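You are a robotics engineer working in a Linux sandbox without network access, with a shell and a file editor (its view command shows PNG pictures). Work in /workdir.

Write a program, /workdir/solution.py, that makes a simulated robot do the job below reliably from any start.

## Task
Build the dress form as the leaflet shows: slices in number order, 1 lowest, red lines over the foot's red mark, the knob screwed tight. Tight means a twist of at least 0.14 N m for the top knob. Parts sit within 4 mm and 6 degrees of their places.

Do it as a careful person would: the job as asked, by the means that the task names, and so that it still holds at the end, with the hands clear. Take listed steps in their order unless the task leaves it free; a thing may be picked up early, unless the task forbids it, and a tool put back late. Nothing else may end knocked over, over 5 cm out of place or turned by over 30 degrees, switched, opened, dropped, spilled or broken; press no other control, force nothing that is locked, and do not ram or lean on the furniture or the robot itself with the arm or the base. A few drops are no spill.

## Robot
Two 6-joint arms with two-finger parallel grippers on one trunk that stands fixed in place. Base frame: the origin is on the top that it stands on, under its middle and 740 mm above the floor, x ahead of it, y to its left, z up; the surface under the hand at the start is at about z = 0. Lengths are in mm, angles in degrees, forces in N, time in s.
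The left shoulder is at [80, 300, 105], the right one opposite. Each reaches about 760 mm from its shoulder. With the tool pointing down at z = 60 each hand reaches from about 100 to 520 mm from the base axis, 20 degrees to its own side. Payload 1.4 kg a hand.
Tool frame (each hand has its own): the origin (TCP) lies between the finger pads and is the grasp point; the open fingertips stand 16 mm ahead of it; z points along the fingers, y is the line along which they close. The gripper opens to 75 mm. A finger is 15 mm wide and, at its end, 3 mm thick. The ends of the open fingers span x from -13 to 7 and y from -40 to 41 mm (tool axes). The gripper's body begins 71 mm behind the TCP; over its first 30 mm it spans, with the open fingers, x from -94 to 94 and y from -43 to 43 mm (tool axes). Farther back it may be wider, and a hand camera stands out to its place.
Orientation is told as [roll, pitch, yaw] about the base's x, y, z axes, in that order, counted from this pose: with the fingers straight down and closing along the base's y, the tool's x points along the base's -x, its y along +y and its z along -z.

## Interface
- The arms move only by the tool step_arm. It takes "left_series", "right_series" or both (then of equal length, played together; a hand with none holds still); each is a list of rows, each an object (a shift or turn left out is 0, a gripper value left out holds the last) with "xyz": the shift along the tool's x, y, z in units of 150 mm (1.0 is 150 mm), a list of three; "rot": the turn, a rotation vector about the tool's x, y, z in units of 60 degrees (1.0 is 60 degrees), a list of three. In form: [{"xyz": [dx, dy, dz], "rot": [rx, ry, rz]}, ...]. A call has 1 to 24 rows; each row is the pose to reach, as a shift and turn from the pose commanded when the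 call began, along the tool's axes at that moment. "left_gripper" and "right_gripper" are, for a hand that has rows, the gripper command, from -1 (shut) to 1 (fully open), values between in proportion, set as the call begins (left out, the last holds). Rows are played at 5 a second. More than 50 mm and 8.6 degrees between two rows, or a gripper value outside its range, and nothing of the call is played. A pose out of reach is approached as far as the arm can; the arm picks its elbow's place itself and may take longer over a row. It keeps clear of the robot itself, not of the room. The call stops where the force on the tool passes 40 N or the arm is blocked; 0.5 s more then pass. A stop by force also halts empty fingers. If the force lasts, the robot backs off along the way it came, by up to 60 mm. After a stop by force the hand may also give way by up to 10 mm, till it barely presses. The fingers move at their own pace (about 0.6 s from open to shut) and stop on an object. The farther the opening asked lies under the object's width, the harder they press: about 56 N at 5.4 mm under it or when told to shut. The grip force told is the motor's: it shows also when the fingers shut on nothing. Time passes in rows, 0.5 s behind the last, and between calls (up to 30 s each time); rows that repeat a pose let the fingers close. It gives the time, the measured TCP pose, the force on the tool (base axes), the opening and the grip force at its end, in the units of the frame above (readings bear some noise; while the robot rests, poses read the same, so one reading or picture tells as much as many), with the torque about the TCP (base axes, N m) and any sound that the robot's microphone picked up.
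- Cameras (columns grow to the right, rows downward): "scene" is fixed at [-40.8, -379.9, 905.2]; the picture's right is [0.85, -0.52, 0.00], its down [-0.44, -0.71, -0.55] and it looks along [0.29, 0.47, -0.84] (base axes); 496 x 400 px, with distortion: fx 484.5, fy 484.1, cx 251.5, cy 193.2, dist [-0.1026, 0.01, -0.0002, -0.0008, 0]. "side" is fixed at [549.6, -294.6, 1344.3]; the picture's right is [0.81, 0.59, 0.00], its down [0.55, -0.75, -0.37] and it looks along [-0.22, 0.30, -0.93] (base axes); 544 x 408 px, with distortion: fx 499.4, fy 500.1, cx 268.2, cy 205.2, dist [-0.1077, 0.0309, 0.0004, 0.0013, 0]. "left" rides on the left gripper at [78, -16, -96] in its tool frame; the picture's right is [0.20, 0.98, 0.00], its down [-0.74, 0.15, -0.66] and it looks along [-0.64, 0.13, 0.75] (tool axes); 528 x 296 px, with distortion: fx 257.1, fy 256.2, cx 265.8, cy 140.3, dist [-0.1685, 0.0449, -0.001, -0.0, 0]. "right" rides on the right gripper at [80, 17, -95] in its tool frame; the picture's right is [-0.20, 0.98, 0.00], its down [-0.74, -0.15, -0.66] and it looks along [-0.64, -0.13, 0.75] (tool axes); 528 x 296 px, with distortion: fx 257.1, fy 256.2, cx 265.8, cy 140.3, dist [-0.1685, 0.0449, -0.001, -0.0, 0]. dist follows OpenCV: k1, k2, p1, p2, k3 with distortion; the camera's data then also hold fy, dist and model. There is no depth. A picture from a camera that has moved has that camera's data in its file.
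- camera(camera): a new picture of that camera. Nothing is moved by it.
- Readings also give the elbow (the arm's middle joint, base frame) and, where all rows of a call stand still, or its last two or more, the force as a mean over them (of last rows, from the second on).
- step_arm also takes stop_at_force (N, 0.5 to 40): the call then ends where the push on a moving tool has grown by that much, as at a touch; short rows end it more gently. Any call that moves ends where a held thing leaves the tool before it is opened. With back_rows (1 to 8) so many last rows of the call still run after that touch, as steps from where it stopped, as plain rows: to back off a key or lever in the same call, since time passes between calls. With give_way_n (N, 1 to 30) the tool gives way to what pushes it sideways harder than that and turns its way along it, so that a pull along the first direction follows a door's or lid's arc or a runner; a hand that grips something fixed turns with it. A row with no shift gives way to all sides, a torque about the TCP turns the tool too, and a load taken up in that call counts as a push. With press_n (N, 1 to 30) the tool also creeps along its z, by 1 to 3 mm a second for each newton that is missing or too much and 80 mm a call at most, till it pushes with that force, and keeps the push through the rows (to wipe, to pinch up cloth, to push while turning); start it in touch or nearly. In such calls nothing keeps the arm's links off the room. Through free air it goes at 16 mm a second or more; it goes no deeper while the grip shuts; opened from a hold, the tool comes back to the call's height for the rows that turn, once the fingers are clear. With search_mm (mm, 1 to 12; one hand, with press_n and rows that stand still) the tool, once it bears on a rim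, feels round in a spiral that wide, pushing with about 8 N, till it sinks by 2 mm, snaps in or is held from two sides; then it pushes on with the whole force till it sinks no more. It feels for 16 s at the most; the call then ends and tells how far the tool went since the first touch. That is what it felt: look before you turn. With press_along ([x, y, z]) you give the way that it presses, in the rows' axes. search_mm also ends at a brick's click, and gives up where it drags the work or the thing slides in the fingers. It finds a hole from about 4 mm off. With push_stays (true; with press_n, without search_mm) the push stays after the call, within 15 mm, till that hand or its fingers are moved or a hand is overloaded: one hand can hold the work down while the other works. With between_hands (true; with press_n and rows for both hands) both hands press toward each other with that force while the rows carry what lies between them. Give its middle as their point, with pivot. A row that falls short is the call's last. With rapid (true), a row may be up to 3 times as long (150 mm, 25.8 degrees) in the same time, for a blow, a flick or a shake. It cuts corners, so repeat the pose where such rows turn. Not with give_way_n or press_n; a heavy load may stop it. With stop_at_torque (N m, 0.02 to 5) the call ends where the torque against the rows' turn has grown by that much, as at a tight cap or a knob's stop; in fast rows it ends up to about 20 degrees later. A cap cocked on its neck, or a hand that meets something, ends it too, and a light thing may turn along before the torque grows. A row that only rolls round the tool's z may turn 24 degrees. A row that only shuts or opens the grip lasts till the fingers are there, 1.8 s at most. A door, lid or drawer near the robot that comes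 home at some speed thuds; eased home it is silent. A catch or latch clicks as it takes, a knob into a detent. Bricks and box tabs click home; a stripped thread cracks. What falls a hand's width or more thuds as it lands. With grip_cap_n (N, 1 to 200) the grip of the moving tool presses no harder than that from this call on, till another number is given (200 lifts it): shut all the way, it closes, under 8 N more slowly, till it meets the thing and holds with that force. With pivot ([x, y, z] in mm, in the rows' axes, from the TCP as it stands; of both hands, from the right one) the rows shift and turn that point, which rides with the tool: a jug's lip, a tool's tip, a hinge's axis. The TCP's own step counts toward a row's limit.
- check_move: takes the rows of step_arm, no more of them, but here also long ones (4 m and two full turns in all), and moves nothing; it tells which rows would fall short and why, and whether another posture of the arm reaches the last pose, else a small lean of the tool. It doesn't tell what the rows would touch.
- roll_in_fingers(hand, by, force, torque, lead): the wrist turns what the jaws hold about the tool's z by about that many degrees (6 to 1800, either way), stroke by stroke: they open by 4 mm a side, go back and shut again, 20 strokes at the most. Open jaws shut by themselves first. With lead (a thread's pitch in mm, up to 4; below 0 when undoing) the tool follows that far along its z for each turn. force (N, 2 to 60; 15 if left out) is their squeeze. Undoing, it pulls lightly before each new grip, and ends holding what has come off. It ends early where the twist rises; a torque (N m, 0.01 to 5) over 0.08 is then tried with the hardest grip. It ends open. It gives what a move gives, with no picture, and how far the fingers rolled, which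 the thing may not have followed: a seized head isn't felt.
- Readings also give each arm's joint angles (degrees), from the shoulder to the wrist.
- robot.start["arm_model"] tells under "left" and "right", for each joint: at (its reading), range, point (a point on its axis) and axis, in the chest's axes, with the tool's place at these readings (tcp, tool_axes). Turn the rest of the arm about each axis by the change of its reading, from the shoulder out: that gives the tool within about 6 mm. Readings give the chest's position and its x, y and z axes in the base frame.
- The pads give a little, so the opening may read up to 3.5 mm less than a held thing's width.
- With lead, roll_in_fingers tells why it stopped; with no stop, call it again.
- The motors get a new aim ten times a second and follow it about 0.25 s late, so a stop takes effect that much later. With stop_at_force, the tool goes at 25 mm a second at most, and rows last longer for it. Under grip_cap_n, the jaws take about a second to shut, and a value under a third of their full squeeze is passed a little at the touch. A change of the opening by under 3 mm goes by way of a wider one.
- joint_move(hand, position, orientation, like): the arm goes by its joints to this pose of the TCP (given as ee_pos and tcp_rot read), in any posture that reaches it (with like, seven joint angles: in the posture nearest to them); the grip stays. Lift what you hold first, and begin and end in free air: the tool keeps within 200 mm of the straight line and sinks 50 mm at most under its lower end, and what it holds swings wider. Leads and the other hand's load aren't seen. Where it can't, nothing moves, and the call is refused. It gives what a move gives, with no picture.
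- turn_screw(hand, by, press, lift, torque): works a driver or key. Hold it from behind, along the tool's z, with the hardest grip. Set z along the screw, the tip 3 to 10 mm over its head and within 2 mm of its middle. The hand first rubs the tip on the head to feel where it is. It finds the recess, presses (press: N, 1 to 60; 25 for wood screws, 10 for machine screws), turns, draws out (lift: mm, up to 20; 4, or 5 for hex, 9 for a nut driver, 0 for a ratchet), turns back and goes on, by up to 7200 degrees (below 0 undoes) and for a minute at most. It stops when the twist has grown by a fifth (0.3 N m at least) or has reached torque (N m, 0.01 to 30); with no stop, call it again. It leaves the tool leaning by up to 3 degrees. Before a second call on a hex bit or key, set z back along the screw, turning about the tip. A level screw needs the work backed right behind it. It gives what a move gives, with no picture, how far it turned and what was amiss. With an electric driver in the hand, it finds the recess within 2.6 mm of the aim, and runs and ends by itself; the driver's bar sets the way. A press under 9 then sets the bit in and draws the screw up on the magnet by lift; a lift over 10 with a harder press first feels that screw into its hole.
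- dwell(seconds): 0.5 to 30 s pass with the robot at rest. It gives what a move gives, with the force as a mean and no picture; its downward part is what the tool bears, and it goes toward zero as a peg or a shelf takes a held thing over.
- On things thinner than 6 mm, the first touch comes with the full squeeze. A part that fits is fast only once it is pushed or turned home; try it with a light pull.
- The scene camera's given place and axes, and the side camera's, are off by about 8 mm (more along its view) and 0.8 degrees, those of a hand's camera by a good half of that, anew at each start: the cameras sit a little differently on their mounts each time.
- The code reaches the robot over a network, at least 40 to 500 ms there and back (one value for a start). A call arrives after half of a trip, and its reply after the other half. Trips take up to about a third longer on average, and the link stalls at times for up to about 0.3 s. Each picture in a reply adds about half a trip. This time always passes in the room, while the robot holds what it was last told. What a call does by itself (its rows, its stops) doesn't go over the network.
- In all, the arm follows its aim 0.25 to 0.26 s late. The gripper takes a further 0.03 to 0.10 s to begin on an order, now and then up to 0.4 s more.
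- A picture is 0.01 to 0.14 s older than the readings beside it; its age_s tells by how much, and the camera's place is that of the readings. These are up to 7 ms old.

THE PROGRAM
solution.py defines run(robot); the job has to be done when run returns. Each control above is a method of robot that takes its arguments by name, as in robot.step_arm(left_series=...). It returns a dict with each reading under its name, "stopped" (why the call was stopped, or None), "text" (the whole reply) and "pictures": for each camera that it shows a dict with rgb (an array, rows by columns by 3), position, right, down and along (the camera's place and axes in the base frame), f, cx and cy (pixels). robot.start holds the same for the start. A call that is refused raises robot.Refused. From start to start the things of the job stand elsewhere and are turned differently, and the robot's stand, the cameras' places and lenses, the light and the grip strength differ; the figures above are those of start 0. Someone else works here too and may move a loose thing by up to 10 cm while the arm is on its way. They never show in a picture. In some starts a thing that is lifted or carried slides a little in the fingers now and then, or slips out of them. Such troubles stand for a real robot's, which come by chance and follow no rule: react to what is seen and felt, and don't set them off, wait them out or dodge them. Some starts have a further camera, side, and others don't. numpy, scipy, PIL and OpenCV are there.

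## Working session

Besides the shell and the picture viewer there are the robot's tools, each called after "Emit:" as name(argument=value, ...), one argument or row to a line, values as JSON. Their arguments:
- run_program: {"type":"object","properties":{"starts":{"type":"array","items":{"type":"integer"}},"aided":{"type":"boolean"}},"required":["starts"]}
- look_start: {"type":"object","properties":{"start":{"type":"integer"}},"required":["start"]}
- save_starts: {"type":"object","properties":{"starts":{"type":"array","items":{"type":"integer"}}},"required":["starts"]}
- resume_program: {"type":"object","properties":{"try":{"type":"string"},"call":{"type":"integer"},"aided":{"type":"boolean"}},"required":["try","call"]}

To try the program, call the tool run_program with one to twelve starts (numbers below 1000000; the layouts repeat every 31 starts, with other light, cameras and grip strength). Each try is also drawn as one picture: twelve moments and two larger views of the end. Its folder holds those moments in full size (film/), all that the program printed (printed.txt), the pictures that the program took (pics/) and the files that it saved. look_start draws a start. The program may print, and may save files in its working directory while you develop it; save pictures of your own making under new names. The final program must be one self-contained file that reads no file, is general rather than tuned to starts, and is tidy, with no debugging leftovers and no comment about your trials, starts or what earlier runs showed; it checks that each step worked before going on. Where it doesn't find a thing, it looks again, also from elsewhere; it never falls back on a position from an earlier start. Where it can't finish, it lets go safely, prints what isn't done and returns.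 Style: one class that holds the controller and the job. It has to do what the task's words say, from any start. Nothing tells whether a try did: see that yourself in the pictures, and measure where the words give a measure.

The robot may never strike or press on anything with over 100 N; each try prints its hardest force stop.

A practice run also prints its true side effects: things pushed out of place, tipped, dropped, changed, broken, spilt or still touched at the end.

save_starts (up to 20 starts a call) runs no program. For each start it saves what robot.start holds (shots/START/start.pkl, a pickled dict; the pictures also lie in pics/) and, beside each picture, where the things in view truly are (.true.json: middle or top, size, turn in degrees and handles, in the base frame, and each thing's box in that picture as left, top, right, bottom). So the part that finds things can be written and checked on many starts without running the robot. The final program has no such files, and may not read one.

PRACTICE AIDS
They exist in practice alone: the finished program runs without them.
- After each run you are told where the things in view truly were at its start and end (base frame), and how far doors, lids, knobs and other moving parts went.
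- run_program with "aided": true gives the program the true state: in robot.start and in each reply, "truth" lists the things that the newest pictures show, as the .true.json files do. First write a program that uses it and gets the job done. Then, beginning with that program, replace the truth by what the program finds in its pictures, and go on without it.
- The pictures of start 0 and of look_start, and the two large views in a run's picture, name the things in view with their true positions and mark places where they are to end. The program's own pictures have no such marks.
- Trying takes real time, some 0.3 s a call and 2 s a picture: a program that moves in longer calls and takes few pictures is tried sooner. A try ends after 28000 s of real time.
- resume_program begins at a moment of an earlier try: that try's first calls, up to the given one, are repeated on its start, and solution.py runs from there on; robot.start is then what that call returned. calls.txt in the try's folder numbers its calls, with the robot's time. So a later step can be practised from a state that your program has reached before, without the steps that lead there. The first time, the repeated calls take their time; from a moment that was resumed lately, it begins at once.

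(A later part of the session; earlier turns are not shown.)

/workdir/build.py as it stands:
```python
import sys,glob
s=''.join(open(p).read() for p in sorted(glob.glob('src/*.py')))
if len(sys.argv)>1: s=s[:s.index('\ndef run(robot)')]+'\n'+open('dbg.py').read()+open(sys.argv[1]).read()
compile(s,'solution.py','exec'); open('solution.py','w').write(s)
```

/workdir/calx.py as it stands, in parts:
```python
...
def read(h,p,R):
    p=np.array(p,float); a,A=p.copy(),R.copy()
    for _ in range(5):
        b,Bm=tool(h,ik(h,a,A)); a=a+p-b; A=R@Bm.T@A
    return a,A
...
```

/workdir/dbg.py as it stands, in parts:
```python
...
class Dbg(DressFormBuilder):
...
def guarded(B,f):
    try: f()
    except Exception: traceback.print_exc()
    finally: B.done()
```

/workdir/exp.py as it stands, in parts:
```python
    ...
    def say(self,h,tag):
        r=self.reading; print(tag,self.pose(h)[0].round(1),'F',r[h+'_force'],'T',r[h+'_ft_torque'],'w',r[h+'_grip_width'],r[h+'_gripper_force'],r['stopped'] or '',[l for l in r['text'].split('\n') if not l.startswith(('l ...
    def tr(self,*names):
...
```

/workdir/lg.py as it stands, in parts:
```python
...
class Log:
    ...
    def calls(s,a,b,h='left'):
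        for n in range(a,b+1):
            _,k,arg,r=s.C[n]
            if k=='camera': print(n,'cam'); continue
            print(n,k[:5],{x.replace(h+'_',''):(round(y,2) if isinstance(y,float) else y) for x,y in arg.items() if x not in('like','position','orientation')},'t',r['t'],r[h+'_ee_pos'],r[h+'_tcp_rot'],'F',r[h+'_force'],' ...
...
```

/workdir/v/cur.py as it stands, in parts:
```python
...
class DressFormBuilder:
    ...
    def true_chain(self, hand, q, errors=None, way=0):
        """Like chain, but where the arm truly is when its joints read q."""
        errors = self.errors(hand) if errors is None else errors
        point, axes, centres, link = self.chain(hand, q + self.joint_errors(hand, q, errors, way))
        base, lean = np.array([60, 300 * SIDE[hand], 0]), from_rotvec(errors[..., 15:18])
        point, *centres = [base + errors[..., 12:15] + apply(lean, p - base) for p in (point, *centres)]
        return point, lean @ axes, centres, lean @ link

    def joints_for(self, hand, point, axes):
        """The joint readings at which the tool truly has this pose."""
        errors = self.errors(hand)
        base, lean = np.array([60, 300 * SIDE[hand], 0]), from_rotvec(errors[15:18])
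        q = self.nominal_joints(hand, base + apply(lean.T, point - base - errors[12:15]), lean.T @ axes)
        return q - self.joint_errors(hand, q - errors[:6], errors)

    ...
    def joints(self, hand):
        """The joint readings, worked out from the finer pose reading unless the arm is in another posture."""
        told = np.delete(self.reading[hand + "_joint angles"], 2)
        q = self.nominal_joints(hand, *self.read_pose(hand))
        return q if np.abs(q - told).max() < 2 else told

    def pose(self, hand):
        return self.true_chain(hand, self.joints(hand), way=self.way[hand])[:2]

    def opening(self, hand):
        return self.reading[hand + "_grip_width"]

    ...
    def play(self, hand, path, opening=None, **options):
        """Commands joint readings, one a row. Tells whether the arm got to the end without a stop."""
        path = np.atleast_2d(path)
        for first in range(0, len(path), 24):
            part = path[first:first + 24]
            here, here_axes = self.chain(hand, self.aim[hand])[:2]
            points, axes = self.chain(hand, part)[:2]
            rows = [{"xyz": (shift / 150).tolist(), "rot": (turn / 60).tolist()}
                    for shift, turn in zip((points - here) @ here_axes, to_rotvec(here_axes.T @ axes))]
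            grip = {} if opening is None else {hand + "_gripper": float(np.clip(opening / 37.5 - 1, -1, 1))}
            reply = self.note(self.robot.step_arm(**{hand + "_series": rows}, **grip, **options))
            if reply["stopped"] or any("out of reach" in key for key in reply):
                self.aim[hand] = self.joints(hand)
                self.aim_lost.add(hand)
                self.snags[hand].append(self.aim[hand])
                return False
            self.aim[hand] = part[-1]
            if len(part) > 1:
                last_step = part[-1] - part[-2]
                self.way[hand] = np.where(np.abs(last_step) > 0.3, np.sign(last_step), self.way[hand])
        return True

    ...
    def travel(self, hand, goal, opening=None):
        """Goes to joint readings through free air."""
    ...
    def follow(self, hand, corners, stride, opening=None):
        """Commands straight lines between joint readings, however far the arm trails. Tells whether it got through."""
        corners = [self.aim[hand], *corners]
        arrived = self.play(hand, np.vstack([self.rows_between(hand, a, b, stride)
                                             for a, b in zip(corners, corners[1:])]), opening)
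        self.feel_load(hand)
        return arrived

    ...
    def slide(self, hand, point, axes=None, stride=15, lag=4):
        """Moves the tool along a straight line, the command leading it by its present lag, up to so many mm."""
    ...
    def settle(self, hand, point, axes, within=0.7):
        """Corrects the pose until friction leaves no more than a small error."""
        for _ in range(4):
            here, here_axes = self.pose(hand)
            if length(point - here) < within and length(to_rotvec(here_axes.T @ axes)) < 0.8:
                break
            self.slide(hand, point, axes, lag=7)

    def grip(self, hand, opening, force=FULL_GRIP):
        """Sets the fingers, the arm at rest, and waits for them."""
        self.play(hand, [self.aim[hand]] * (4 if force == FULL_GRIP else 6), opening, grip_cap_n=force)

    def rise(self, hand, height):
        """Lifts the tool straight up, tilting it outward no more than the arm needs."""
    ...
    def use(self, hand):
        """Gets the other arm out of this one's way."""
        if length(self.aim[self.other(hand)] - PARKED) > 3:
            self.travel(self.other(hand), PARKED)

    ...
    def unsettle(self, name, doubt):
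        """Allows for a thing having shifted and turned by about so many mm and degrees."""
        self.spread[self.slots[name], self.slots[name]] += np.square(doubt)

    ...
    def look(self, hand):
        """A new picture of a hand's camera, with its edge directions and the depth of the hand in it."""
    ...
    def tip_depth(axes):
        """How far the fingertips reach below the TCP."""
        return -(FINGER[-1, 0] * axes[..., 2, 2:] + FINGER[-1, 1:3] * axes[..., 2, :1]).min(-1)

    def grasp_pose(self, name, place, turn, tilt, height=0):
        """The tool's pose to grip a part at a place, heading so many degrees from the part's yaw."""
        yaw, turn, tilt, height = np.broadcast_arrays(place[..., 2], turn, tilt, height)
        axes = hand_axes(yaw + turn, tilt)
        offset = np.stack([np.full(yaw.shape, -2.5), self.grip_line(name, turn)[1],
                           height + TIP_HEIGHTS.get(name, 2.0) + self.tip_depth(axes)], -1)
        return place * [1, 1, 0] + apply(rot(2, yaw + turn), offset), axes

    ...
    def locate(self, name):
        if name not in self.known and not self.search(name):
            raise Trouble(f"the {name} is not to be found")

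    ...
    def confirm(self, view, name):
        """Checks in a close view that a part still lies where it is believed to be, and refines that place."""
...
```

View /workdir/runs/028_start48/film.png

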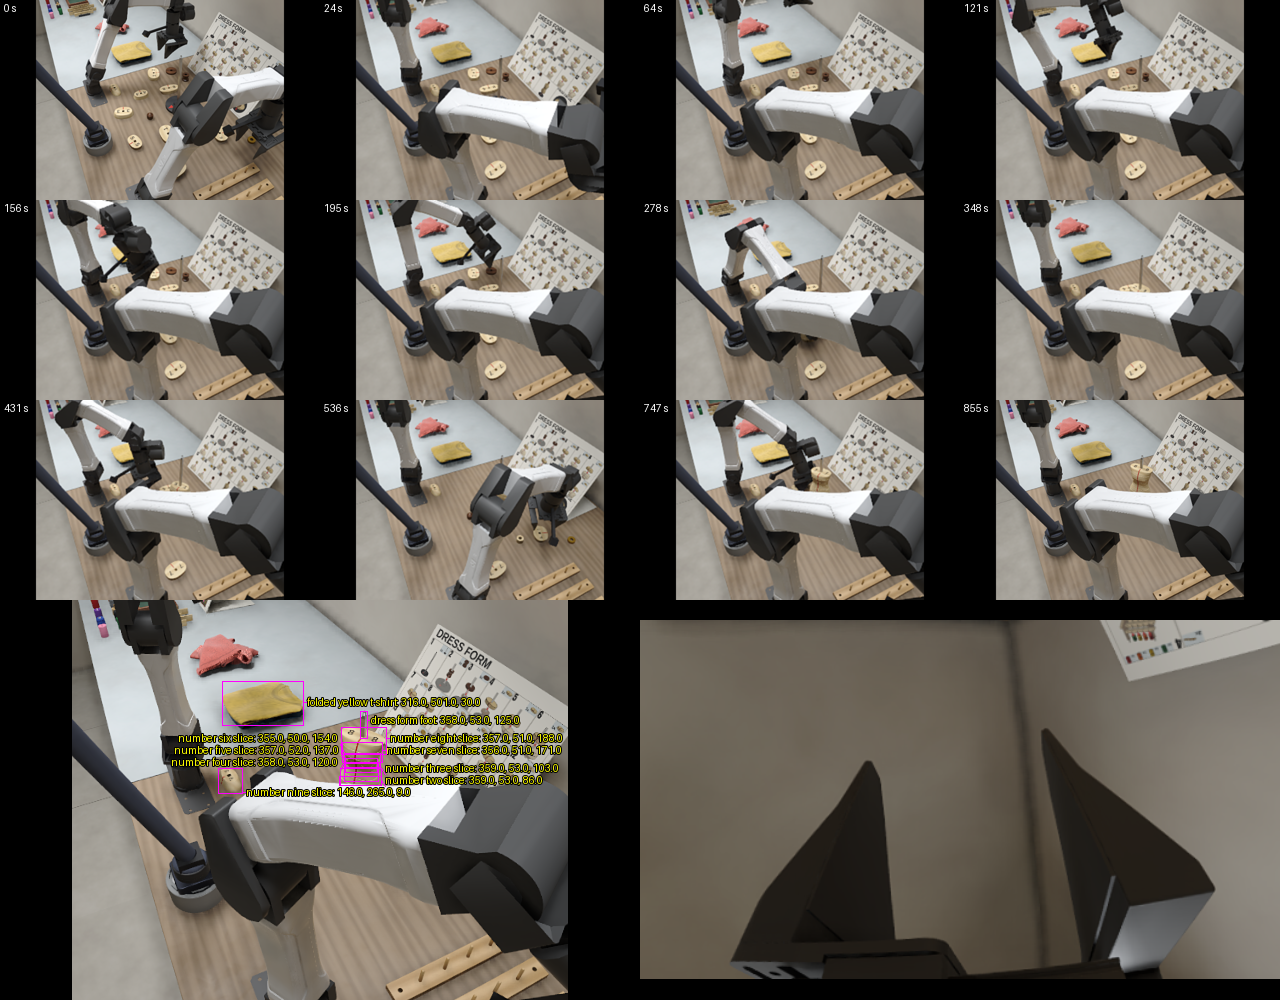

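```bash
cd /workdir; cat t10.py; cat lay.py | head -30; cat dev.py | head -40
```

```text
from dev import *
def synth(i):
    B=builder(i); T=tplaces(i)
    for n in T: B.put(n,T[n],[.5,.5,.5])
    B.spread[:84,:84]*=0.01
    X,Y=np.meshgrid(*[ROOM_CORNER[k]+np.arange(0,ROOM_SIZE[k],8)+4 for k in(0,1)],indexing='ij'); P=np.array([T[n][:2] for n in T])
    x0=max(500,T['foot'][0]+60,max(T[n][0]+25 for n in T )+25); yc=np.mean([P[:,1].min(),P[:,1].max()])
    H=np.full(X.shape,-100.); leaf=(X>x0)&(abs(Y-yc-40)<200)&(length(np.dstack([X,Y])[:,:,None]-P).min(-1)>35); H[leaf]=np.clip((X[leaf]-x0+12)*1.9,45,266)
    H[(Y<P[:,1].min()-60)&(X>200)|(Y>P[:,1].max()+70)|(X<95)&(abs(abs(Y)-300)<100)]=45
    B.table=ndimage.distance_transform_edt(H<0)*8; B.set_room(H); B.first_places=P
    return B,T
if __name__=='__main__':
  for i in map(int,sys.argv[1:]):
    B,T=synth(i); t=time.time(); out=''
    for k in range(6):
        h,f=B.plan_foot(); B.builder=h; m=f-B.state[B.slots['foot']]
        if length(m[:2])<10 and abs(wrap(m[2]))<8: break
        try: hh,tu,ti,w=B.plan_foot_stroke(f)
        except Trouble: out+=' NOGRIP'; break
        B.put('foot',B.state[B.slots['foot']]+w[-1,:3],[.5]*3); out+=' [%s %d %d%s]'%(hh[0],length(w[-1,:2]),w[-1,2],'s' if w[0,2] else '')
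    out+=' arc %d'%len(B.knob_arc()[0])
    if os.environ.get('FOOT'): print(i,h[0],'r %d'%length(f[:2]-[60,300*SIDE[h]]),out,flush=True); continue
    for n in PARTS:
        if n not in T: out+=' ?'; B.stacked.append(n); continue
        for k in range(4):
            g=B.plan_grasp(n)
            if g: out+=' %d'%g[1]; break
            PL,W=B.waiting_places(n)
            try: hh,tu,ti=B.plan_move(n,PL,W)
            except Trouble: out+=' [%s FAIL]'%n; break
            room=B.pick_margin(hh,n,PL,tu,ti); k=np.argmax(W+np.minimum(room,10)-40*(room<2)); pl=PL[k]; B.dev_room=min(room[k],B.pick_margin(hh,n,B.state[B.slots[n]],tu,ti))
            B.put(n,pl,[.5]*3); out+=' '+hh[0].upper()+('/%d'%tu if n in SLICES and tu%180 else '')+('(%.0f)'%B.dev_room if B.dev_room<4 else '')+'>'
        B.stacked.append(n)
    print(i,h[0],'r %d moved %d turned %d'%(length(f[:2]-[60,300*SIDE[h]]),length(f[:2]-T['foot'][:2]),wrap(f[2]-T['foot'][2])),out,'%.0fs'%(time.time()-t),flush=True)
import json,glob,pickle,numpy as np
def truth(i):
    T={}
    for f in glob.glob(f'shots/{i}/pics/*.true.json'):
        for t in json.load(open(f))['things']: T[t['name']]=t
    return T
if __name__=='__main__':
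    import collections
    A=collections.defaultdict(list)
    for i in range(31):
        T=truth(i); s=pickle.load(open(f'shots/{i}/start.pkl','rb'))
        print(i,len(T),list(s['pictures']),s['left_ee_pos'],s['right_ee_pos'],s['left_tcp_rot'],T.get('dress form foot',{}).get('centre'),T.get('dress form foot',{}).get('yaw'),s['pictures']['scene']['position'])
        for n,t in T.items(): A[n].append(t['centre']+[t['yaw'],t['tilt']]+t['size'])
    np.set_printoptions(linewidth=200,suppress=True)
    for n,a in A.items():
        a=np.array(a); print(n,len(a),a.min(0),a.max(0))
"offline harness: replays logged pictures through the real class"
import os; os.environ["OMP_NUM_THREADS"]=os.environ["OPENBLAS_NUM_THREADS"]="1"
import glob,pickle,numpy as np,cv2,time,sys
from lay import truth
np.set_printoptions(precision=2,suppress=True,linewidth=200)
open("v/cur.py","w").write("".join(open(p).read() for p in sorted(glob.glob("src/*.py")))); exec(compile(open("v/cur.py").read(),"v/cur.py","exec")); cv2.setNumThreads(1)
NM={'dress form foot':'foot','turned stem':'stem','hem plate':'hem plate','pale neck':'neck','brass collar':'collar','top knob':'knob'}
NM.update({f'number {w} slice':f'slice {i+1}' for i,w in enumerate('one two three four five six seven eight nine'.split())})
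def tplaces(i,T=None):
    out={}
    for n,t in (T or truth(i%31)).items():
        if n not in NM: continue
        n=NM[n]; off=0
        if n in SLICES: k=SLICES.index(n); z=TORSO[2*k:2*k+3]; off=(z[:,1].max()-z[:,2].max())/2
        out[n]=np.r_[np.array(t['centre'][:2])+(rot(2,t['yaw'])@[0,off,0])[:2],t['yaw']]
    return out
class Replay:
    def __init__(s,i): s.start=pickle.load(open(f'shots/{i}/start.pkl','rb'))
    def camera(s,camera): return {'pictures':{camera:s.pic}}
def builder(i): return DressFormBuilder(Replay(i))
def views(B,run,tags=None):
    V=[]
    for tag,e in pickle.load(open(run+'/log.pkl','rb')):
        if not e.get('pictures') or (tags and not tag.startswith(tags)): continue
        h=list(e['pictures'])[0]
        if h not in SIDE: continue
        B.robot.pic=e['pictures'][h]; B.reading[h+'_grip_width']=e[h+'_grip_width']; B.way[h]=e['way'][h] if 'way' in e else np.zeros(6)
        v=B.look(h); v.tag=tag; V.append(v)
    return V
def overlay(v,E,sc=4,pad=12,box=None,gam=0.8):
    P=np.vstack([e.pixels for e in E]); lo=np.maximum(P.min(0)-pad,0).astype(int); hi=(P.max(0)+pad).astype(int)
    if box is not None: lo,hi=np.array(box[:2]),np.array(box[2:])
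    im=v.picture['rgb'][lo[1]:hi[1],lo[0]:hi[0],::-1]
    if sc>20: sc=sc/max(im.shape[:2])
    im=cv2.resize(im,None,fx=sc,fy=sc,interpolation=cv2.INTER_CUBIC); im=(255*(im/255.)**gam).astype(np.uint8)
    for e in E:
        for p,a,m in zip(e.pixels,e.across,e.marked):
            c=(p-lo+0.5)*sc-0.5; cv2.circle(im,tuple(np.round(c*8).astype(int)),7,(255,255,0) if m else (0,255,0),-1,cv2.LINE_AA,3)
    return im
def sheet(ims,cols,out='v/a.png'):
```

```bash
cd /workdir; (python3 t10.py $(seq 0 30) > v/t10.txt 2>&1 &) ; python3 - <<'E'
from lg import *
for r,a,b in(('33',460,469),('33',495,502),('33',523,530),('44',358,365),('44',384,391)):
    L=Log('028_start'+r); print(r); L.calls(a,b)
E
grep -A40 "===== slice 9" runs/028_start33/detail.txt | grep -v "see\|settle" | cut -c1-150;  grep -A40 "===== slice 9" runs/028_start44/detail.txt | grep -v "see\|settle" | cut -c1-150
```

```text
33
460 step_ {} t 781.9 [241.4, 617.1, 349.7] [0.7, -54.7, 60.0] F [-0.4, 0.0, 0.2] w 69.9 
461 step_ {'gripper': 0.62} t 785.9 [222.2, 183.9, 69.3] [0.6, -14.6, -23.4] F [1.0, -1.5, 0.9] w 60.0 
462 cam
463 step_ {} t 787.7 [232.1, 178.0, 37.7] [1.4, -14.1, -23.1] F [1.1, 0.5, 0.8] w 60.0 
464 cam
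465 step_ {} t 789.7 [241.8, 176.0, 13.9] [0.9, -14.3, -23.8] F [-0.5, -0.4, 0.9] w 60.0 
466 step_ {} t 790.7 [241.3, 174.7, 12.7] [1.1, -14.9, -23.9] F [0.6, 0.7, 2.0] w 60.0 
467 step_ {'gripper': -1.0, 'grip_cap_n': 20} t 793.5 [242.1, 173.8, 14.6] [0.7, -15.1, -23.6] F [-0.3, -0.6, 1.5] w 39.9 
468 step_ {} t 794.9 [239.6, 174.4, 35.1] [0.6, -14.5, -23.5] F [-1.8, 1.1, -0.1] w 22.4 stopped in row 4 (left hand): the held thing left the tool; the commanded pose is now the measured one
469 cam
33
495 step_ {} t 857.6 [238.5, 174.0, 16.3] [0.9, -4.4, -23.5] F [-0.5, -0.2, 2.5] w 60.8 
496 step_ {} t 858.6 [238.5, 174.0, 16.3] [0.3, -4.3, -23.7] F [-0.1, -1.2, 2.9] w 60.8 
497 step_ {} t 859.6 [238.8, 174.1, 16.5] [0.4, -4.2, -23.7] F [-2.5, -1.1, 0.3] w 60.8 
498 step_ {} t 860.5 [240.3, 174.9, 16.5] [1.0, -4.3, -23.7] F [0.3, 0.2, -0.1] w 60.8 
499 step_ {} t 861.5 [239.9, 174.2, 16.4] [1.0, -4.3, -23.9] F [0.1, -0.5, 0.9] w 60.8 
500 step_ {'gripper': -1.0, 'grip_cap_n': 20} t 864.3 [243.6, 172.9, 17.3] [1.0, -5.3, -23.8] F [-0.4, 0.2, 0.4] w 40.3 
501 step_ {} t 865.6 [242.3, 174.3, 37.5] [1.0, -5.1, -23.7] F [1.1, -1.1, 1.0] w 23.2 stopped in row 4 (left hand): the held thing left the tool; the commanded pose is now the measured one
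502 cam
33
523 step_ {'gripper': 0.9} t 919.5 [221.3, 173.7, 71.0] [3.6, -16.0, 4.4] F [1.1, -0.3, 1.3] w 71.4 
524 cam
525 step_ {} t 921.3 [229.0, 174.3, 40.0] [4.2, -15.8, 5.0] F [-0.4, -0.1, -0.2] w 71.4 
526 cam
527 step_ {} t 923.3 [239.8, 174.4, 13.9] [3.9, -15.6, 4.4] F [0.2, -0.7, 0.8] w 71.4 
528 step_ {'gripper': -1.0, 'grip_cap_n': 20} t 926.7 [241.3, 172.6, 15.5] [3.4, -15.6, 4.3] F [-1.0, -0.5, 2.1] w 39.9 
529 step_ {} t 928.0 [240.2, 174.0, 39.4] [3.7, -15.4, 4.2] F [-0.8, 0.5, -0.8] w 21.3 stopped in row 4 (left hand): the held thing left the tool; the commanded pose is now the measured one
530 cam
44
358 cam
359 step_ {} t 680.1 [461.4, 514.1, 47.2] [1.0, -22.4, 47.5] F [-0.4, -0.9, 0.2] w 75.0 
360 cam
361 step_ {} t 682.4 [467.8, 522.5, 24.5] [0.3, -23.1, 47.8] F [-0.4, -0.1, 0.5] w 75.0 
362 step_ {} t 683.6 [466.9, 522.4, 22.6] [0.5, -22.8, 48.4] F [-0.3, -0.5, -0.1] w 75.0 
363 step_ {'gripper': -1.0, 'grip_cap_n': 20} t 687.9 [468.7, 523.5, 24.3] [0.4, -23.0, 48.2] F [0.4, -0.8, 1.9] w 40.8 
364 step_ {} t 689.3 [469.0, 522.0, 43.5] [0.4, -22.9, 48.1] F [5.2, 2.4, 0.3] w 27.0 stopped in row 4 (left hand): the held thing left the tool; the commanded pose is now the measured one
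365 cam
44
384 cam
385 step_ {} t 746.4 [459.7, 503.9, 52.1] [-1.1, -30.4, 76.0] F [0.2, -0.9, 0.9] w 71.5 
386 cam
387 step_ {} t 748.6 [464.8, 515.3, 24.3] [-1.0, -31.0, 75.5] F [0.3, -0.2, 0.8] w 71.5 
388 step_ {} t 749.8 [463.4, 517.1, 23.3] [-1.0, -30.2, 75.5] F [-1.3, -1.1, -0.4] w 71.5 
389 step_ {'gripper': -1.0, 'grip_cap_n': 20} t 753.7 [466.4, 518.2, 27.9] [-1.4, -30.6, 75.5] F [-1.9, -0.9, 1.1] w 38.8 
390 step_ {} t 755.1 [465.0, 517.0, 47.3] [-0.9, -30.2, 75.1] F [4.2, 1.7, 0.3] w 25.0 stopped in row 4 (left hand): the held thing left the tool; the commanded pose is now the measured one
391 cam
459 ===== slice 9
459 pick left slice 9 0 20.0 [238.  158.9 337.7]
469    load sc 0.64 ag 0.77 moved [ 7.3  0.1 19.9] [ 0.4 -0.   0.2] tilt 0.7 true 0 w 22.4
469 put left [220.  148.  236.1]
480 find slice 9 True [237.  158.2 337.4] None
488 find slice 9 True [236.9 158.7 337.3] None
488 pick left slice 9 0 10.0 [236.9 158.7 337.3]
502    load sc 0.62 ag 0.80 moved [ 3.6 -0.1 20.1] [0.9 0.2 0.2] tilt 1.0 true 0 w 23.2
502 put left [212.  180.  266.3]
512 find slice 9 True [237.3 158.8 336.9] None
520 find slice 9 True [236.5 158.8 336.7] None
520 pick left slice 9 30 20.0 [236.5 158.8 336.7]
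530 put left [260.  164.  222.7]
541 find slice 9 True [241.4 157.5   5.9] None
549 find slice 9 True [242.  158.3   6. ] None
549 pick left slice 9 0 0.0 [242.  158.3   6. ]
559    load sc 0.69 ag 0.82 moved [ 0.1 -0.3 -0.4] [1.7 0.3 0. ] tilt 1.6 true 1 w 41.0
559 put left [276.  204.  246.8]
561    load sc 0.70 ag 0.86 moved [ 0.2 -0.1 -0.3] [0.3 0.  0.1] tilt 0.3 true 1 w 41.0
566 pick right slice 9 180 38.0 [273.7 203.5 246.5]
581    load sc 0.67 ag 0.74 moved [-0.3  0.2 -0.6] [ 1.   0.  -1.1] tilt 1.3 true 1 w 40.7
583    load sc 0.68 ag 0.76 moved [-0.1  0.   0.2] [ 0.1 -0.  -0.2] tilt 0.2 true 0 w 40.7
356 ===== slice 9
356 pick left slice 9 45 20.0 [471.4 517.9   4.3]
365 put left [444.  460.  271.1]
374 find slice 9 True [467.1 513.8  45.9] None
382 find slice 9 True [466.9 513.1  45.9] None
382 pick left slice 9 30 28.0 [466.9 513.1  45.9]
391    load sc 0.36 ag 0.47 moved [ 8.1 -4.7 14.1] [ -7.    0.6 -19.5] tilt 2.7 true 0 w 25.0
391 put left [404.  548.  295.5]
399 find slice 9 True [466.5 516.1  73. ] None
407 find slice 9 True [465.7 516.7  72.7] None
407 pick left slice 9 0 42.0 [465.7 516.7  72.7]
416    load sc 0.60 ag 0.62 moved [ 0.8 -1.3 -0.3] [-0.4  0.2  0.1] tilt 1.1 true 2 w 40.0
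416 put left [460.  300.  273.9]
419    load sc 0.63 ag 0.56 moved [-0.5 -0.   0.5] [ 0.1 -0.3  0.5] tilt 0.6 true 1 w 40.0
424 pick left slice 9 180 32.0 [460.4 298.2 273.2]
434    load sc 0.61 ag 0.63 moved [ 0.5 -0.8 -0.3] [-0.  -0.7  0.2] tilt 0.9 true 1 w 41.0
436    load sc 0.68 ag 0.74 moved [ 0.2  0.  -0.1] [-0.   0.4 -0. ] tilt 0.3 true 0 w 41.0
442    lower 238 (0, 0, 0) True [ 0.5 -0.1 -0.5]
443    lower 223 (0, 0, 0) True [ 2.2 -0.8  1.2]
444    lower 198 (0, 0, 0) True [ 2.  -0.8  1.6]
```

```bash
cd /workdir; cat > t35.py <<'E'
from lg import *
import re
for run in sorted(glob.glob('runs/028*')):
    L=Log(run); B=L.B; D=open(run+'/detail.txt').read().split('\n')
    for k,l in enumerate(D):
        m=re.match(r'(\d+) pick (\w+) (slice [89]) (\S+) (\S+)',l)
        if not m: continue
        n0,h,name=int(m[1]),m[2],m[3]
        g=[n for n in range(n0+1,n0+25) if n in L.C and L.C[n][2].get(h+'_gripper')==-1]
        nxt=[int(x.split()[0]) for x in D[k+1:] if ' pick ' in x][:1]
        if not g or nxt and g[0]>nxt[0]: continue
        g=g[0]; e=L.L[min(n for n in L.L if n>g)]; B.state=e['state']
        def P(n):
            r=L.C[n][3]; B.reading.update(r); p,a=B.true_chain(h,B.joints(h))[:2]; return p[2]-B.tip_depth(a),r[h+'_grip_width'],r[h+'_force'][2],a[2,1],r[h+'_gripper_force']
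        a,b,c=P(g-1),P(g),P(g+1); ld=[x for x in D[k+1:] if ' load ' in x][0]
        print(run[-2:],g,h[0],name,'turn',m[4],'tilt',m[5],'tip %.1f -> %.1f w %.1f -> %.1f Fz %.1f roll %.1f gf %.0f'%(a[0],b[0],b[1],c[1],a[2],57*b[3],b[4]),'FAIL' if c[1]<b[1]-5 else '',ld[ld.index('moved'):ld.index('tilt')])
E
python3 t35.py
```

```text
12 474 l slice 8 turn 180 tilt 35.0 tip 2.0 -> 2.4 w 50.2 -> 48.4 Fz -0.5 roll -0.1 gf 17  moved [1.6 2.1 2. ] [ 5.6  0.3 -3.9] 
12 498 l slice 9 turn 180 tilt 35.0 tip 2.1 -> 2.1 w 40.9 -> 40.9 Fz -0.4 roll 0.0 gf 18  moved [ 1.4  0.6 -1.6] [-0.8  0.   1.4] 
33 427 l slice 8 turn 180 tilt 20.0 tip 1.7 -> 1.6 w 50.5 -> 48.3 Fz -0.2 roll 0.1 gf 16  moved [2.1 1.3 3.6] [ 7.4  0.2 -2.1] 
33 447 r slice 8 turn 180 tilt 38.0 tip 2.3 -> 3.1 w 50.2 -> 48.6 Fz 1.1 roll 0.6 gf 17  moved [0.2 0.4 1.2] [ 4.3 -0.1 -3.7] 
33 467 l slice 9 turn 0 tilt 20.0 tip 1.3 -> 3.3 w 39.9 -> 22.4 Fz 2.0 roll -0.2 gf 19 FAIL moved [ 7.3  0.1 19.9] [ 0.4 -0.   0.2] 
33 500 l slice 9 turn 0 tilt 10.0 tip 1.8 -> 3.0 w 40.3 -> 23.2 Fz 0.9 roll 0.3 gf 18 FAIL moved [ 3.6 -0.1 20.1] [0.9 0.2 0.2] 
33 528 l slice 9 turn 30 tilt 20.0 tip 1.6 -> 3.3 w 39.9 -> 21.3 Fz 0.8 roll -0.2 gf 18 FAIL moved [ 0.1 -0.3 -0.4] [1.7 0.3 0. ] 
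33 557 l slice 9 turn 0 tilt 0.0 tip 1.7 -> 1.8 w 41.0 -> 41.0 Fz 1.0 roll -0.0 gf 18  moved [ 0.1 -0.3 -0.4] [1.7 0.3 0. ] 
33 579 r slice 9 turn 180 tilt 38.0 tip 2.2 -> 3.1 w 40.7 -> 40.7 Fz -0.8 roll 0.2 gf 19  moved [-0.3  0.2 -0.6] [ 1.   0.  -1.1] 
40 489 l slice 8 turn 0 tilt 20.0 tip 2.9 -> 3.1 w 50.4 -> 49.4 Fz 9.0 roll 0.1 gf 16  moved [-0.8  0.4  1.6] [-2.4 -0.2  1.3] 
40 510 r slice 8 turn 0 tilt 32.0 tip 2.7 -> 3.9 w 50.0 -> 49.4 Fz 1.3 roll -0.1 gf 16  moved [ 0.2 -0.8  0.2] [-2.5  0.1  1.6] 
40 535 l slice 9 turn 180 tilt 20.0 tip 3.6 -> 3.4 w 41.3 -> 41.3 Fz 3.1 roll 0.1 gf 16  moved [ 0.4  0.5 -1.1] [-1.2  0.3  0.6] 
40 557 r slice 9 turn 0 tilt 38.0 tip 2.8 -> 2.7 w 40.9 -> 40.9 Fz 2.6 roll -0.2 gf 16  moved [ 0.2 -0.6 -0.1] [ 0.5  0.  -0.7] 
42 469 l slice 8 turn 180 tilt 35.0 tip 2.0 -> 2.4 w 49.4 -> 48.1 Fz -0.1 roll 0.0 gf 17  moved [1.3 0.9 3.1] [ 3.8  0.  -2.7] 
42 497 l slice 9 turn 180 tilt 32.0 tip 3.0 -> 4.5 w 39.0 -> 39.0 Fz -0.3 roll 0.0 gf 16  moved [ 0.5 -0.2  1.1] [ 0.8 -0.1 -0.2] 
44 342 l slice 8 turn 180 tilt 35.0 tip 1.4 -> 2.7 w 50.0 -> 48.2 Fz -0.8 roll -0.1 gf 16  moved [-0.6  2.3  2.9] [ 5.7 -0.2 -3.9] 
44 363 l slice 9 turn 45 tilt 20.0 tip 1.4 -> 3.1 w 40.8 -> 27.0 Fz -0.1 roll -0.2 gf 16 FAIL moved [ 8.1 -4.7 14.1] [ -7.    0.6 -19.5] 
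44 389 l slice 9 turn 30 tilt 28.0 tip 1.2 -> 5.7 w 38.8 -> 25.0 Fz -0.4 roll -0.5 gf 17 FAIL moved [ 8.1 -4.7 14.1] [ -7.    0.6 -19.5] 
44 414 l slice 9 turn 0 tilt 42.0 tip 2.2 -> 2.5 w 40.0 -> 40.0 Fz 0.1 roll -0.3 gf 17  moved [ 0.8 -1.3 -0.3] [-0.4  0.2  0.1] 
44 432 l slice 9 turn 180 tilt 32.0 tip 2.6 -> 1.9 w 41.0 -> 41.0 Fz -0.3 roll -0.3 gf 16  moved [ 0.5 -0.8 -0.3] [-0.  -0.7  0.2] 
46 438 l slice 8 turn 0 tilt 20.0 tip 2.8 -> 2.9 w 50.4 -> 49.3 Fz 2.3 roll 0.4 gf 16  moved [-0.5  0.9  1.4] [-3.6 -0.1  1.6] 
46 457 r slice 8 turn 180 tilt 44.0 tip 1.7 -> 2.2 w 50.0 -> 50.0 Fz 0.2 roll 0.3 gf 16  moved [-0.2  1.3  0. ] [-0.2 -0.1 -1.2] 
46 485 l slice 9 turn 180 tilt 20.0 tip 3.1 -> 3.2 w 40.9 -> 40.9 Fz 10.4 roll 0.4 gf 17  moved [-2.3  3.8 -0. ] [-0.8  0.   1.1] 
46 506 r slice 9 turn 180 tilt 35.0 tip 1.9 -> 1.9 w 40.9 -> 40.9 Fz 0.8 roll -0.0 gf 16  moved [ 0.1 -0.5 -0.1] [-0.1  0.3  0.3] 
47 377 l slice 8 turn 0 tilt 10.0 tip 2.5 -> 1.9 w 50.5 -> 48.5 Fz 0.2 roll 0.2 gf 16  moved [ 1.9 -0.   2.4] [-6.2  0.2  0. ] 
47 393 l slice 8 turn 0 tilt 38.0 tip 2.6 -> 3.2 w 49.8 -> 48.5 Fz 1.7 roll -0.1 gf 16  moved [ 0.2 -1.7  1.7] [-3.8  0.3  3.7] 
47 413 l slice 9 turn 0 tilt 38.0 tip 1.9 -> 1.8 w 40.8 -> 40.8 Fz 1.5 roll 0.1 gf 17  moved [ 0.6  0.5 -0.1] [0.2 0.2 0.3] 
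48 407 l slice 8 turn 210 tilt 0.0 tip 1.8 -> 3.7 w 50.4 -> 46.4 Fz -0.1 roll -0.2 gf 16  moved [-3.3 -0.   5.1] [ 11.4   3.7 -28.1] 
48 432 l slice 8 turn 180 tilt 20.0 tip 1.9 -> 0.9 w 50.4 -> 50.4 Fz 0.4 roll 0.2 gf 17  moved [ 0.5  1.2 -0.1] [-1.2 -0.2  0.5] 
48 452 l slice 8 turn 0 tilt 35.0 tip 2.1 -> 2.5 w 49.6 -> 48.4 Fz -0.2 roll -0.1 gf 16  moved [ 2.5 -0.2  1.7] [-3.8 -0.5  3.3] 
49 366 l slice 8 turn 180 tilt 20.0 tip 2.1 -> 2.4 w 50.4 -> 48.8 Fz 1.6 roll 0.2 gf 16  moved [0.2 1.2 1.7] [ 4.3 -0.1 -2.1] 
49 382 l slice 8 turn 0 tilt 35.0 tip 2.2 -> 2.4 w 50.4 -> 48.0 Fz 3.3 roll 0.6 gf 17  moved [-0.   1.4  3.7] [-6.6 -0.3  5. ] 
49 407 r slice 9 turn 0 tilt 28.0 tip 2.5 -> 2.7 w 40.8 -> 40.8 Fz 1.7 roll -0.0 gf 17  moved [0.3 0.2 0.2] [-1.5  0.3  0.5] 
49 427 l slice 9 turn 0 tilt 35.0 tip 2.3 -> 1.9 w 40.8 -> 40.8 Fz -0.1 roll 0.2 gf 17  moved [ 2.8  2.6 -1.9] [ 0.   0.4 -0.9] 
51 419 l slice 8 turn 180 tilt 20.0 tip 1.2 -> 1.2 w 50.3 -> 48.5 Fz -0.4 roll -0.0 gf 17  moved [1.3 0.4 2.7] [ 7.1  0.1 -2.3] 
51 439 r slice 8 turn 180 tilt 44.0 tip 2.6 -> 3.0 w 50.0 -> 49.6 Fz 0.1 roll 0.0 gf 20  moved [-0.4  0.3  0.2] [ 1.4 -0.1 -2.2] 
51 460 r slice 9 turn 180 tilt 44.0 tip 2.6 -> 2.6 w 40.6 -> 40.6 Fz 0.5 roll 0.3 gf 17  moved [ 7. -2. -0.] [ 2.9 25.5 10.2] 
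```

```bash
cd /workdir; cat v/t10.txt; cat > d6.py <<'E'
def run(robot):
    B=Dbg(robot,'/workdir/runs/028_start33/snap_slice9_459.pkl'); h,name='left','slice 9'
    def go():
        B.use(h)
        for tilt in (20,10,38,0,28):
            out=[]
            for tip,force in ((2,20),(0,20),(-1.5,20),(2,10),(0,10),(0,40)):
                def goal(back):
                    p,a=B.grasp_pose(name,B.state[B.slots[name]],0,tilt,tip-2); return p-back*a[:,2],a
                try:
                    B.locate(name)
                    if not out: B.travel(h,B.joints_for(h,*goal(60)),60)
                    B.slide(h,*goal(28)); B.unsettle(name,[2,2,5]); B.confirm(B.look(h),name); B.slide(h,*goal(0),stride=8); B.settle(h,*goal(0),within=1.0)
                    z=lambda:B.pose(h)[0][2]-B.tip_depth(B.pose(h)[1])
                    z0=z(); B.grip(h,0,force); w0,z1=B.opening(h),z(); low=B.aim[h].copy()
                    B.rise(h,B.pose(h)[0][2]+15); w1=B.opening(h); B.play(h,[B.aim[h]]*8); w2=B.opening(h)
                    out.append('%g/%d z%.1f>%.1f w%.1f %.1f %.1f'%(tip,force,z0,z1,w0,w1,w2))
                    if w2>34: B.follow(h,[low],6)
                    B.grip(h,60)
                except Trouble as e: out.append(str(e)[:30]); B.grip(h,60)
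            print('tilt',tilt,' | '.join(out))
    B.robot.stops=9
    guarded(B,go)
E
python3 build.py d6.py
```

```text
0 l r 331 moved 0 turned -110  [l 0 -80] [l 0 -30] arc 13 32 32 L> 32 32 R> 32 L> 32 32 32 R> 32 32 R> 32 32 32 32 26s
1 r r 388 moved 0 turned 35  [r 0 35] arc 13 L> 35 L> 41 38 L(2)> 35 L> 35 L> 35 R/165> 35 35 R> 35 L> 35 35 35 32 35 34s
```

Emit:
resume_program(
  try="028_start33",
  call=459,
  aided=true,
)

```text
start 33: the program ran to its end; ended at 1150 s after 267 calls; force stops 0; side effects: none; picture: runs/029_start33/film.png
truly, at the start (base frame, mm): dress form foot middle [306.0, 42.0, 125.0], turned -86.0 degrees; turned stem middle [209.0, -56.0, 16.0], turned 96.0 degrees; hem plate middle [407.0, 298.0, 5.0], turned -71.0 degrees; number one slice middle [354.0, -91.0, 9.0], turned 10.0 degrees; number two slice middle [422.0, 81.0, 9.0], turned 93.0 degrees; number three slice middle [149.0, 64.0, 9.0], turned -104.0 degrees; number four slice middle [240.0, 242.0, 9.0], turned 176.0 degrees; number five slice middle [202.0, -128.0, 9.0], turned -171.0 degrees; number six slice middle [448.0, -133.0, 9.0], turned -93.0 degrees; number seven slice middle [197.0, -247.0, 9.0], turned -14.0 degrees; number eight slice middle [349.0, 207.0, 9.0], turned 179.0 degrees; number nine slice middle [240.0, 163.0, 9.0], turned -23.0 degrees; pale neck middle [443.0, -236.0, 9.0], turned 103.0 degrees; brass collar middle [504.0, -59.0, 5.0], turned -14.0 degrees; top knob middle [570.0, -235.0, 14.0], turned -64.0 degrees; peg rail middle [330.0, -326.0, 22.0], turned 0.0 degrees
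truly, at the end (base frame, mm): dress form foot middle [308.0, 45.0, 125.0], turned -123.0 degrees; turned stem middle [308.0, 45.0, 36.0], turned 110.0 degrees; hem plate middle [308.0, 45.0, 56.0], turned 3.0 degrees; number one slice middle [309.0, 44.0, 69.0], turned -124.0 degrees; number two slice middle [309.0, 45.0, 86.0], turned -123.0 degrees; number three slice middle [309.0, 44.0, 103.0], turned -123.0 degrees; number four slice middle [308.0, 45.0, 120.0], turned -123.0 degrees; number five slice middle [307.0, 45.0, 137.0], turned -123.0 degrees; number six slice middle [305.0, 47.0, 154.0], turned -123.0 degrees; number seven slice middle [306.0, 46.0, 171.0], turned -123.0 degrees; number eight slice middle [307.0, 46.0, 188.0], turned -126.0 degrees; number nine slice middle [216.0, 174.0, 9.0], turned -24.0 degrees; pale neck middle [443.0, -236.0, 9.0], turned 103.0 degrees; brass collar middle [504.0, -59.0, 5.0], turned -14.0 degrees; top knob middle [570.0, -235.0, 14.0], turned -64.0 degrees; folded yellow t-shirt middle [316.0, 501.0, 30.0], turned -89.0 degrees
tilt 20 2/20 z2.3>2.2 w41.0 41.0 41.0 | 0/20 z2.1>2.4 w41.0 41.0 41.0 | -1.5/20 z2.5>1.3 w41.0 31.9 31.9 | 2/10 z1.8>1.0 w41.0 41.0 41.0 | 0/10 z2.4>2.8 w41.4 30.0 18.6 | 0/40 z1.6>1.8 w40.7 40.7 40.7
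tilt 10 2/20 z2.1>2.1 w41.0 16.7 0.0 | 0/20 z1.5>1.4 w41.0 31.2 0.0 | -1.5/20 z1.8>2.3 w41.0 30.8 14.8 | 2/10 z2.1>2.6 w41.0 40.7 40.7 | 0/10 z1.7>2.5 w41.4 41.4 41.4 | 0/40 z2.5>2.4 w40.3 40.3 40.3
tilt 38 the left arm found no free way | the left arm was stopped | the left arm was stopped | the left arm was stopped | the left arm was stopped | the left arm was stopped
tilt 0 2/20 z1.9>2.0 w41.0 40.3 40.3 | 0/20 z1.9>1.4 w41.0 41.0 41.0 | -1.5/20 z1.5>1.5 w41.4 41.4 41.4 | 2/10 z2.0>1.9 w41.4 41.4 41.4 | 0/10 z2.0>2.2 w41.4 41.0 41.0 | 0/40 z2.0>1.7 w41.0 41.0 41.0
tilt 28 2/20 z2.5>2.5 w41.0 41.0 41.0 | 0/20 z1.4>2.4 w41.0 41.0 41.0 | -1.5/20 z2.2>1.8 w41.0 23.6 0.0 | 2/10 z2.1>2.4 w41.0 40.7 40.7 | the left arm was stopped | the left arm was stopped
picks/blocks  calls 726 t 1150.3 twists []
```

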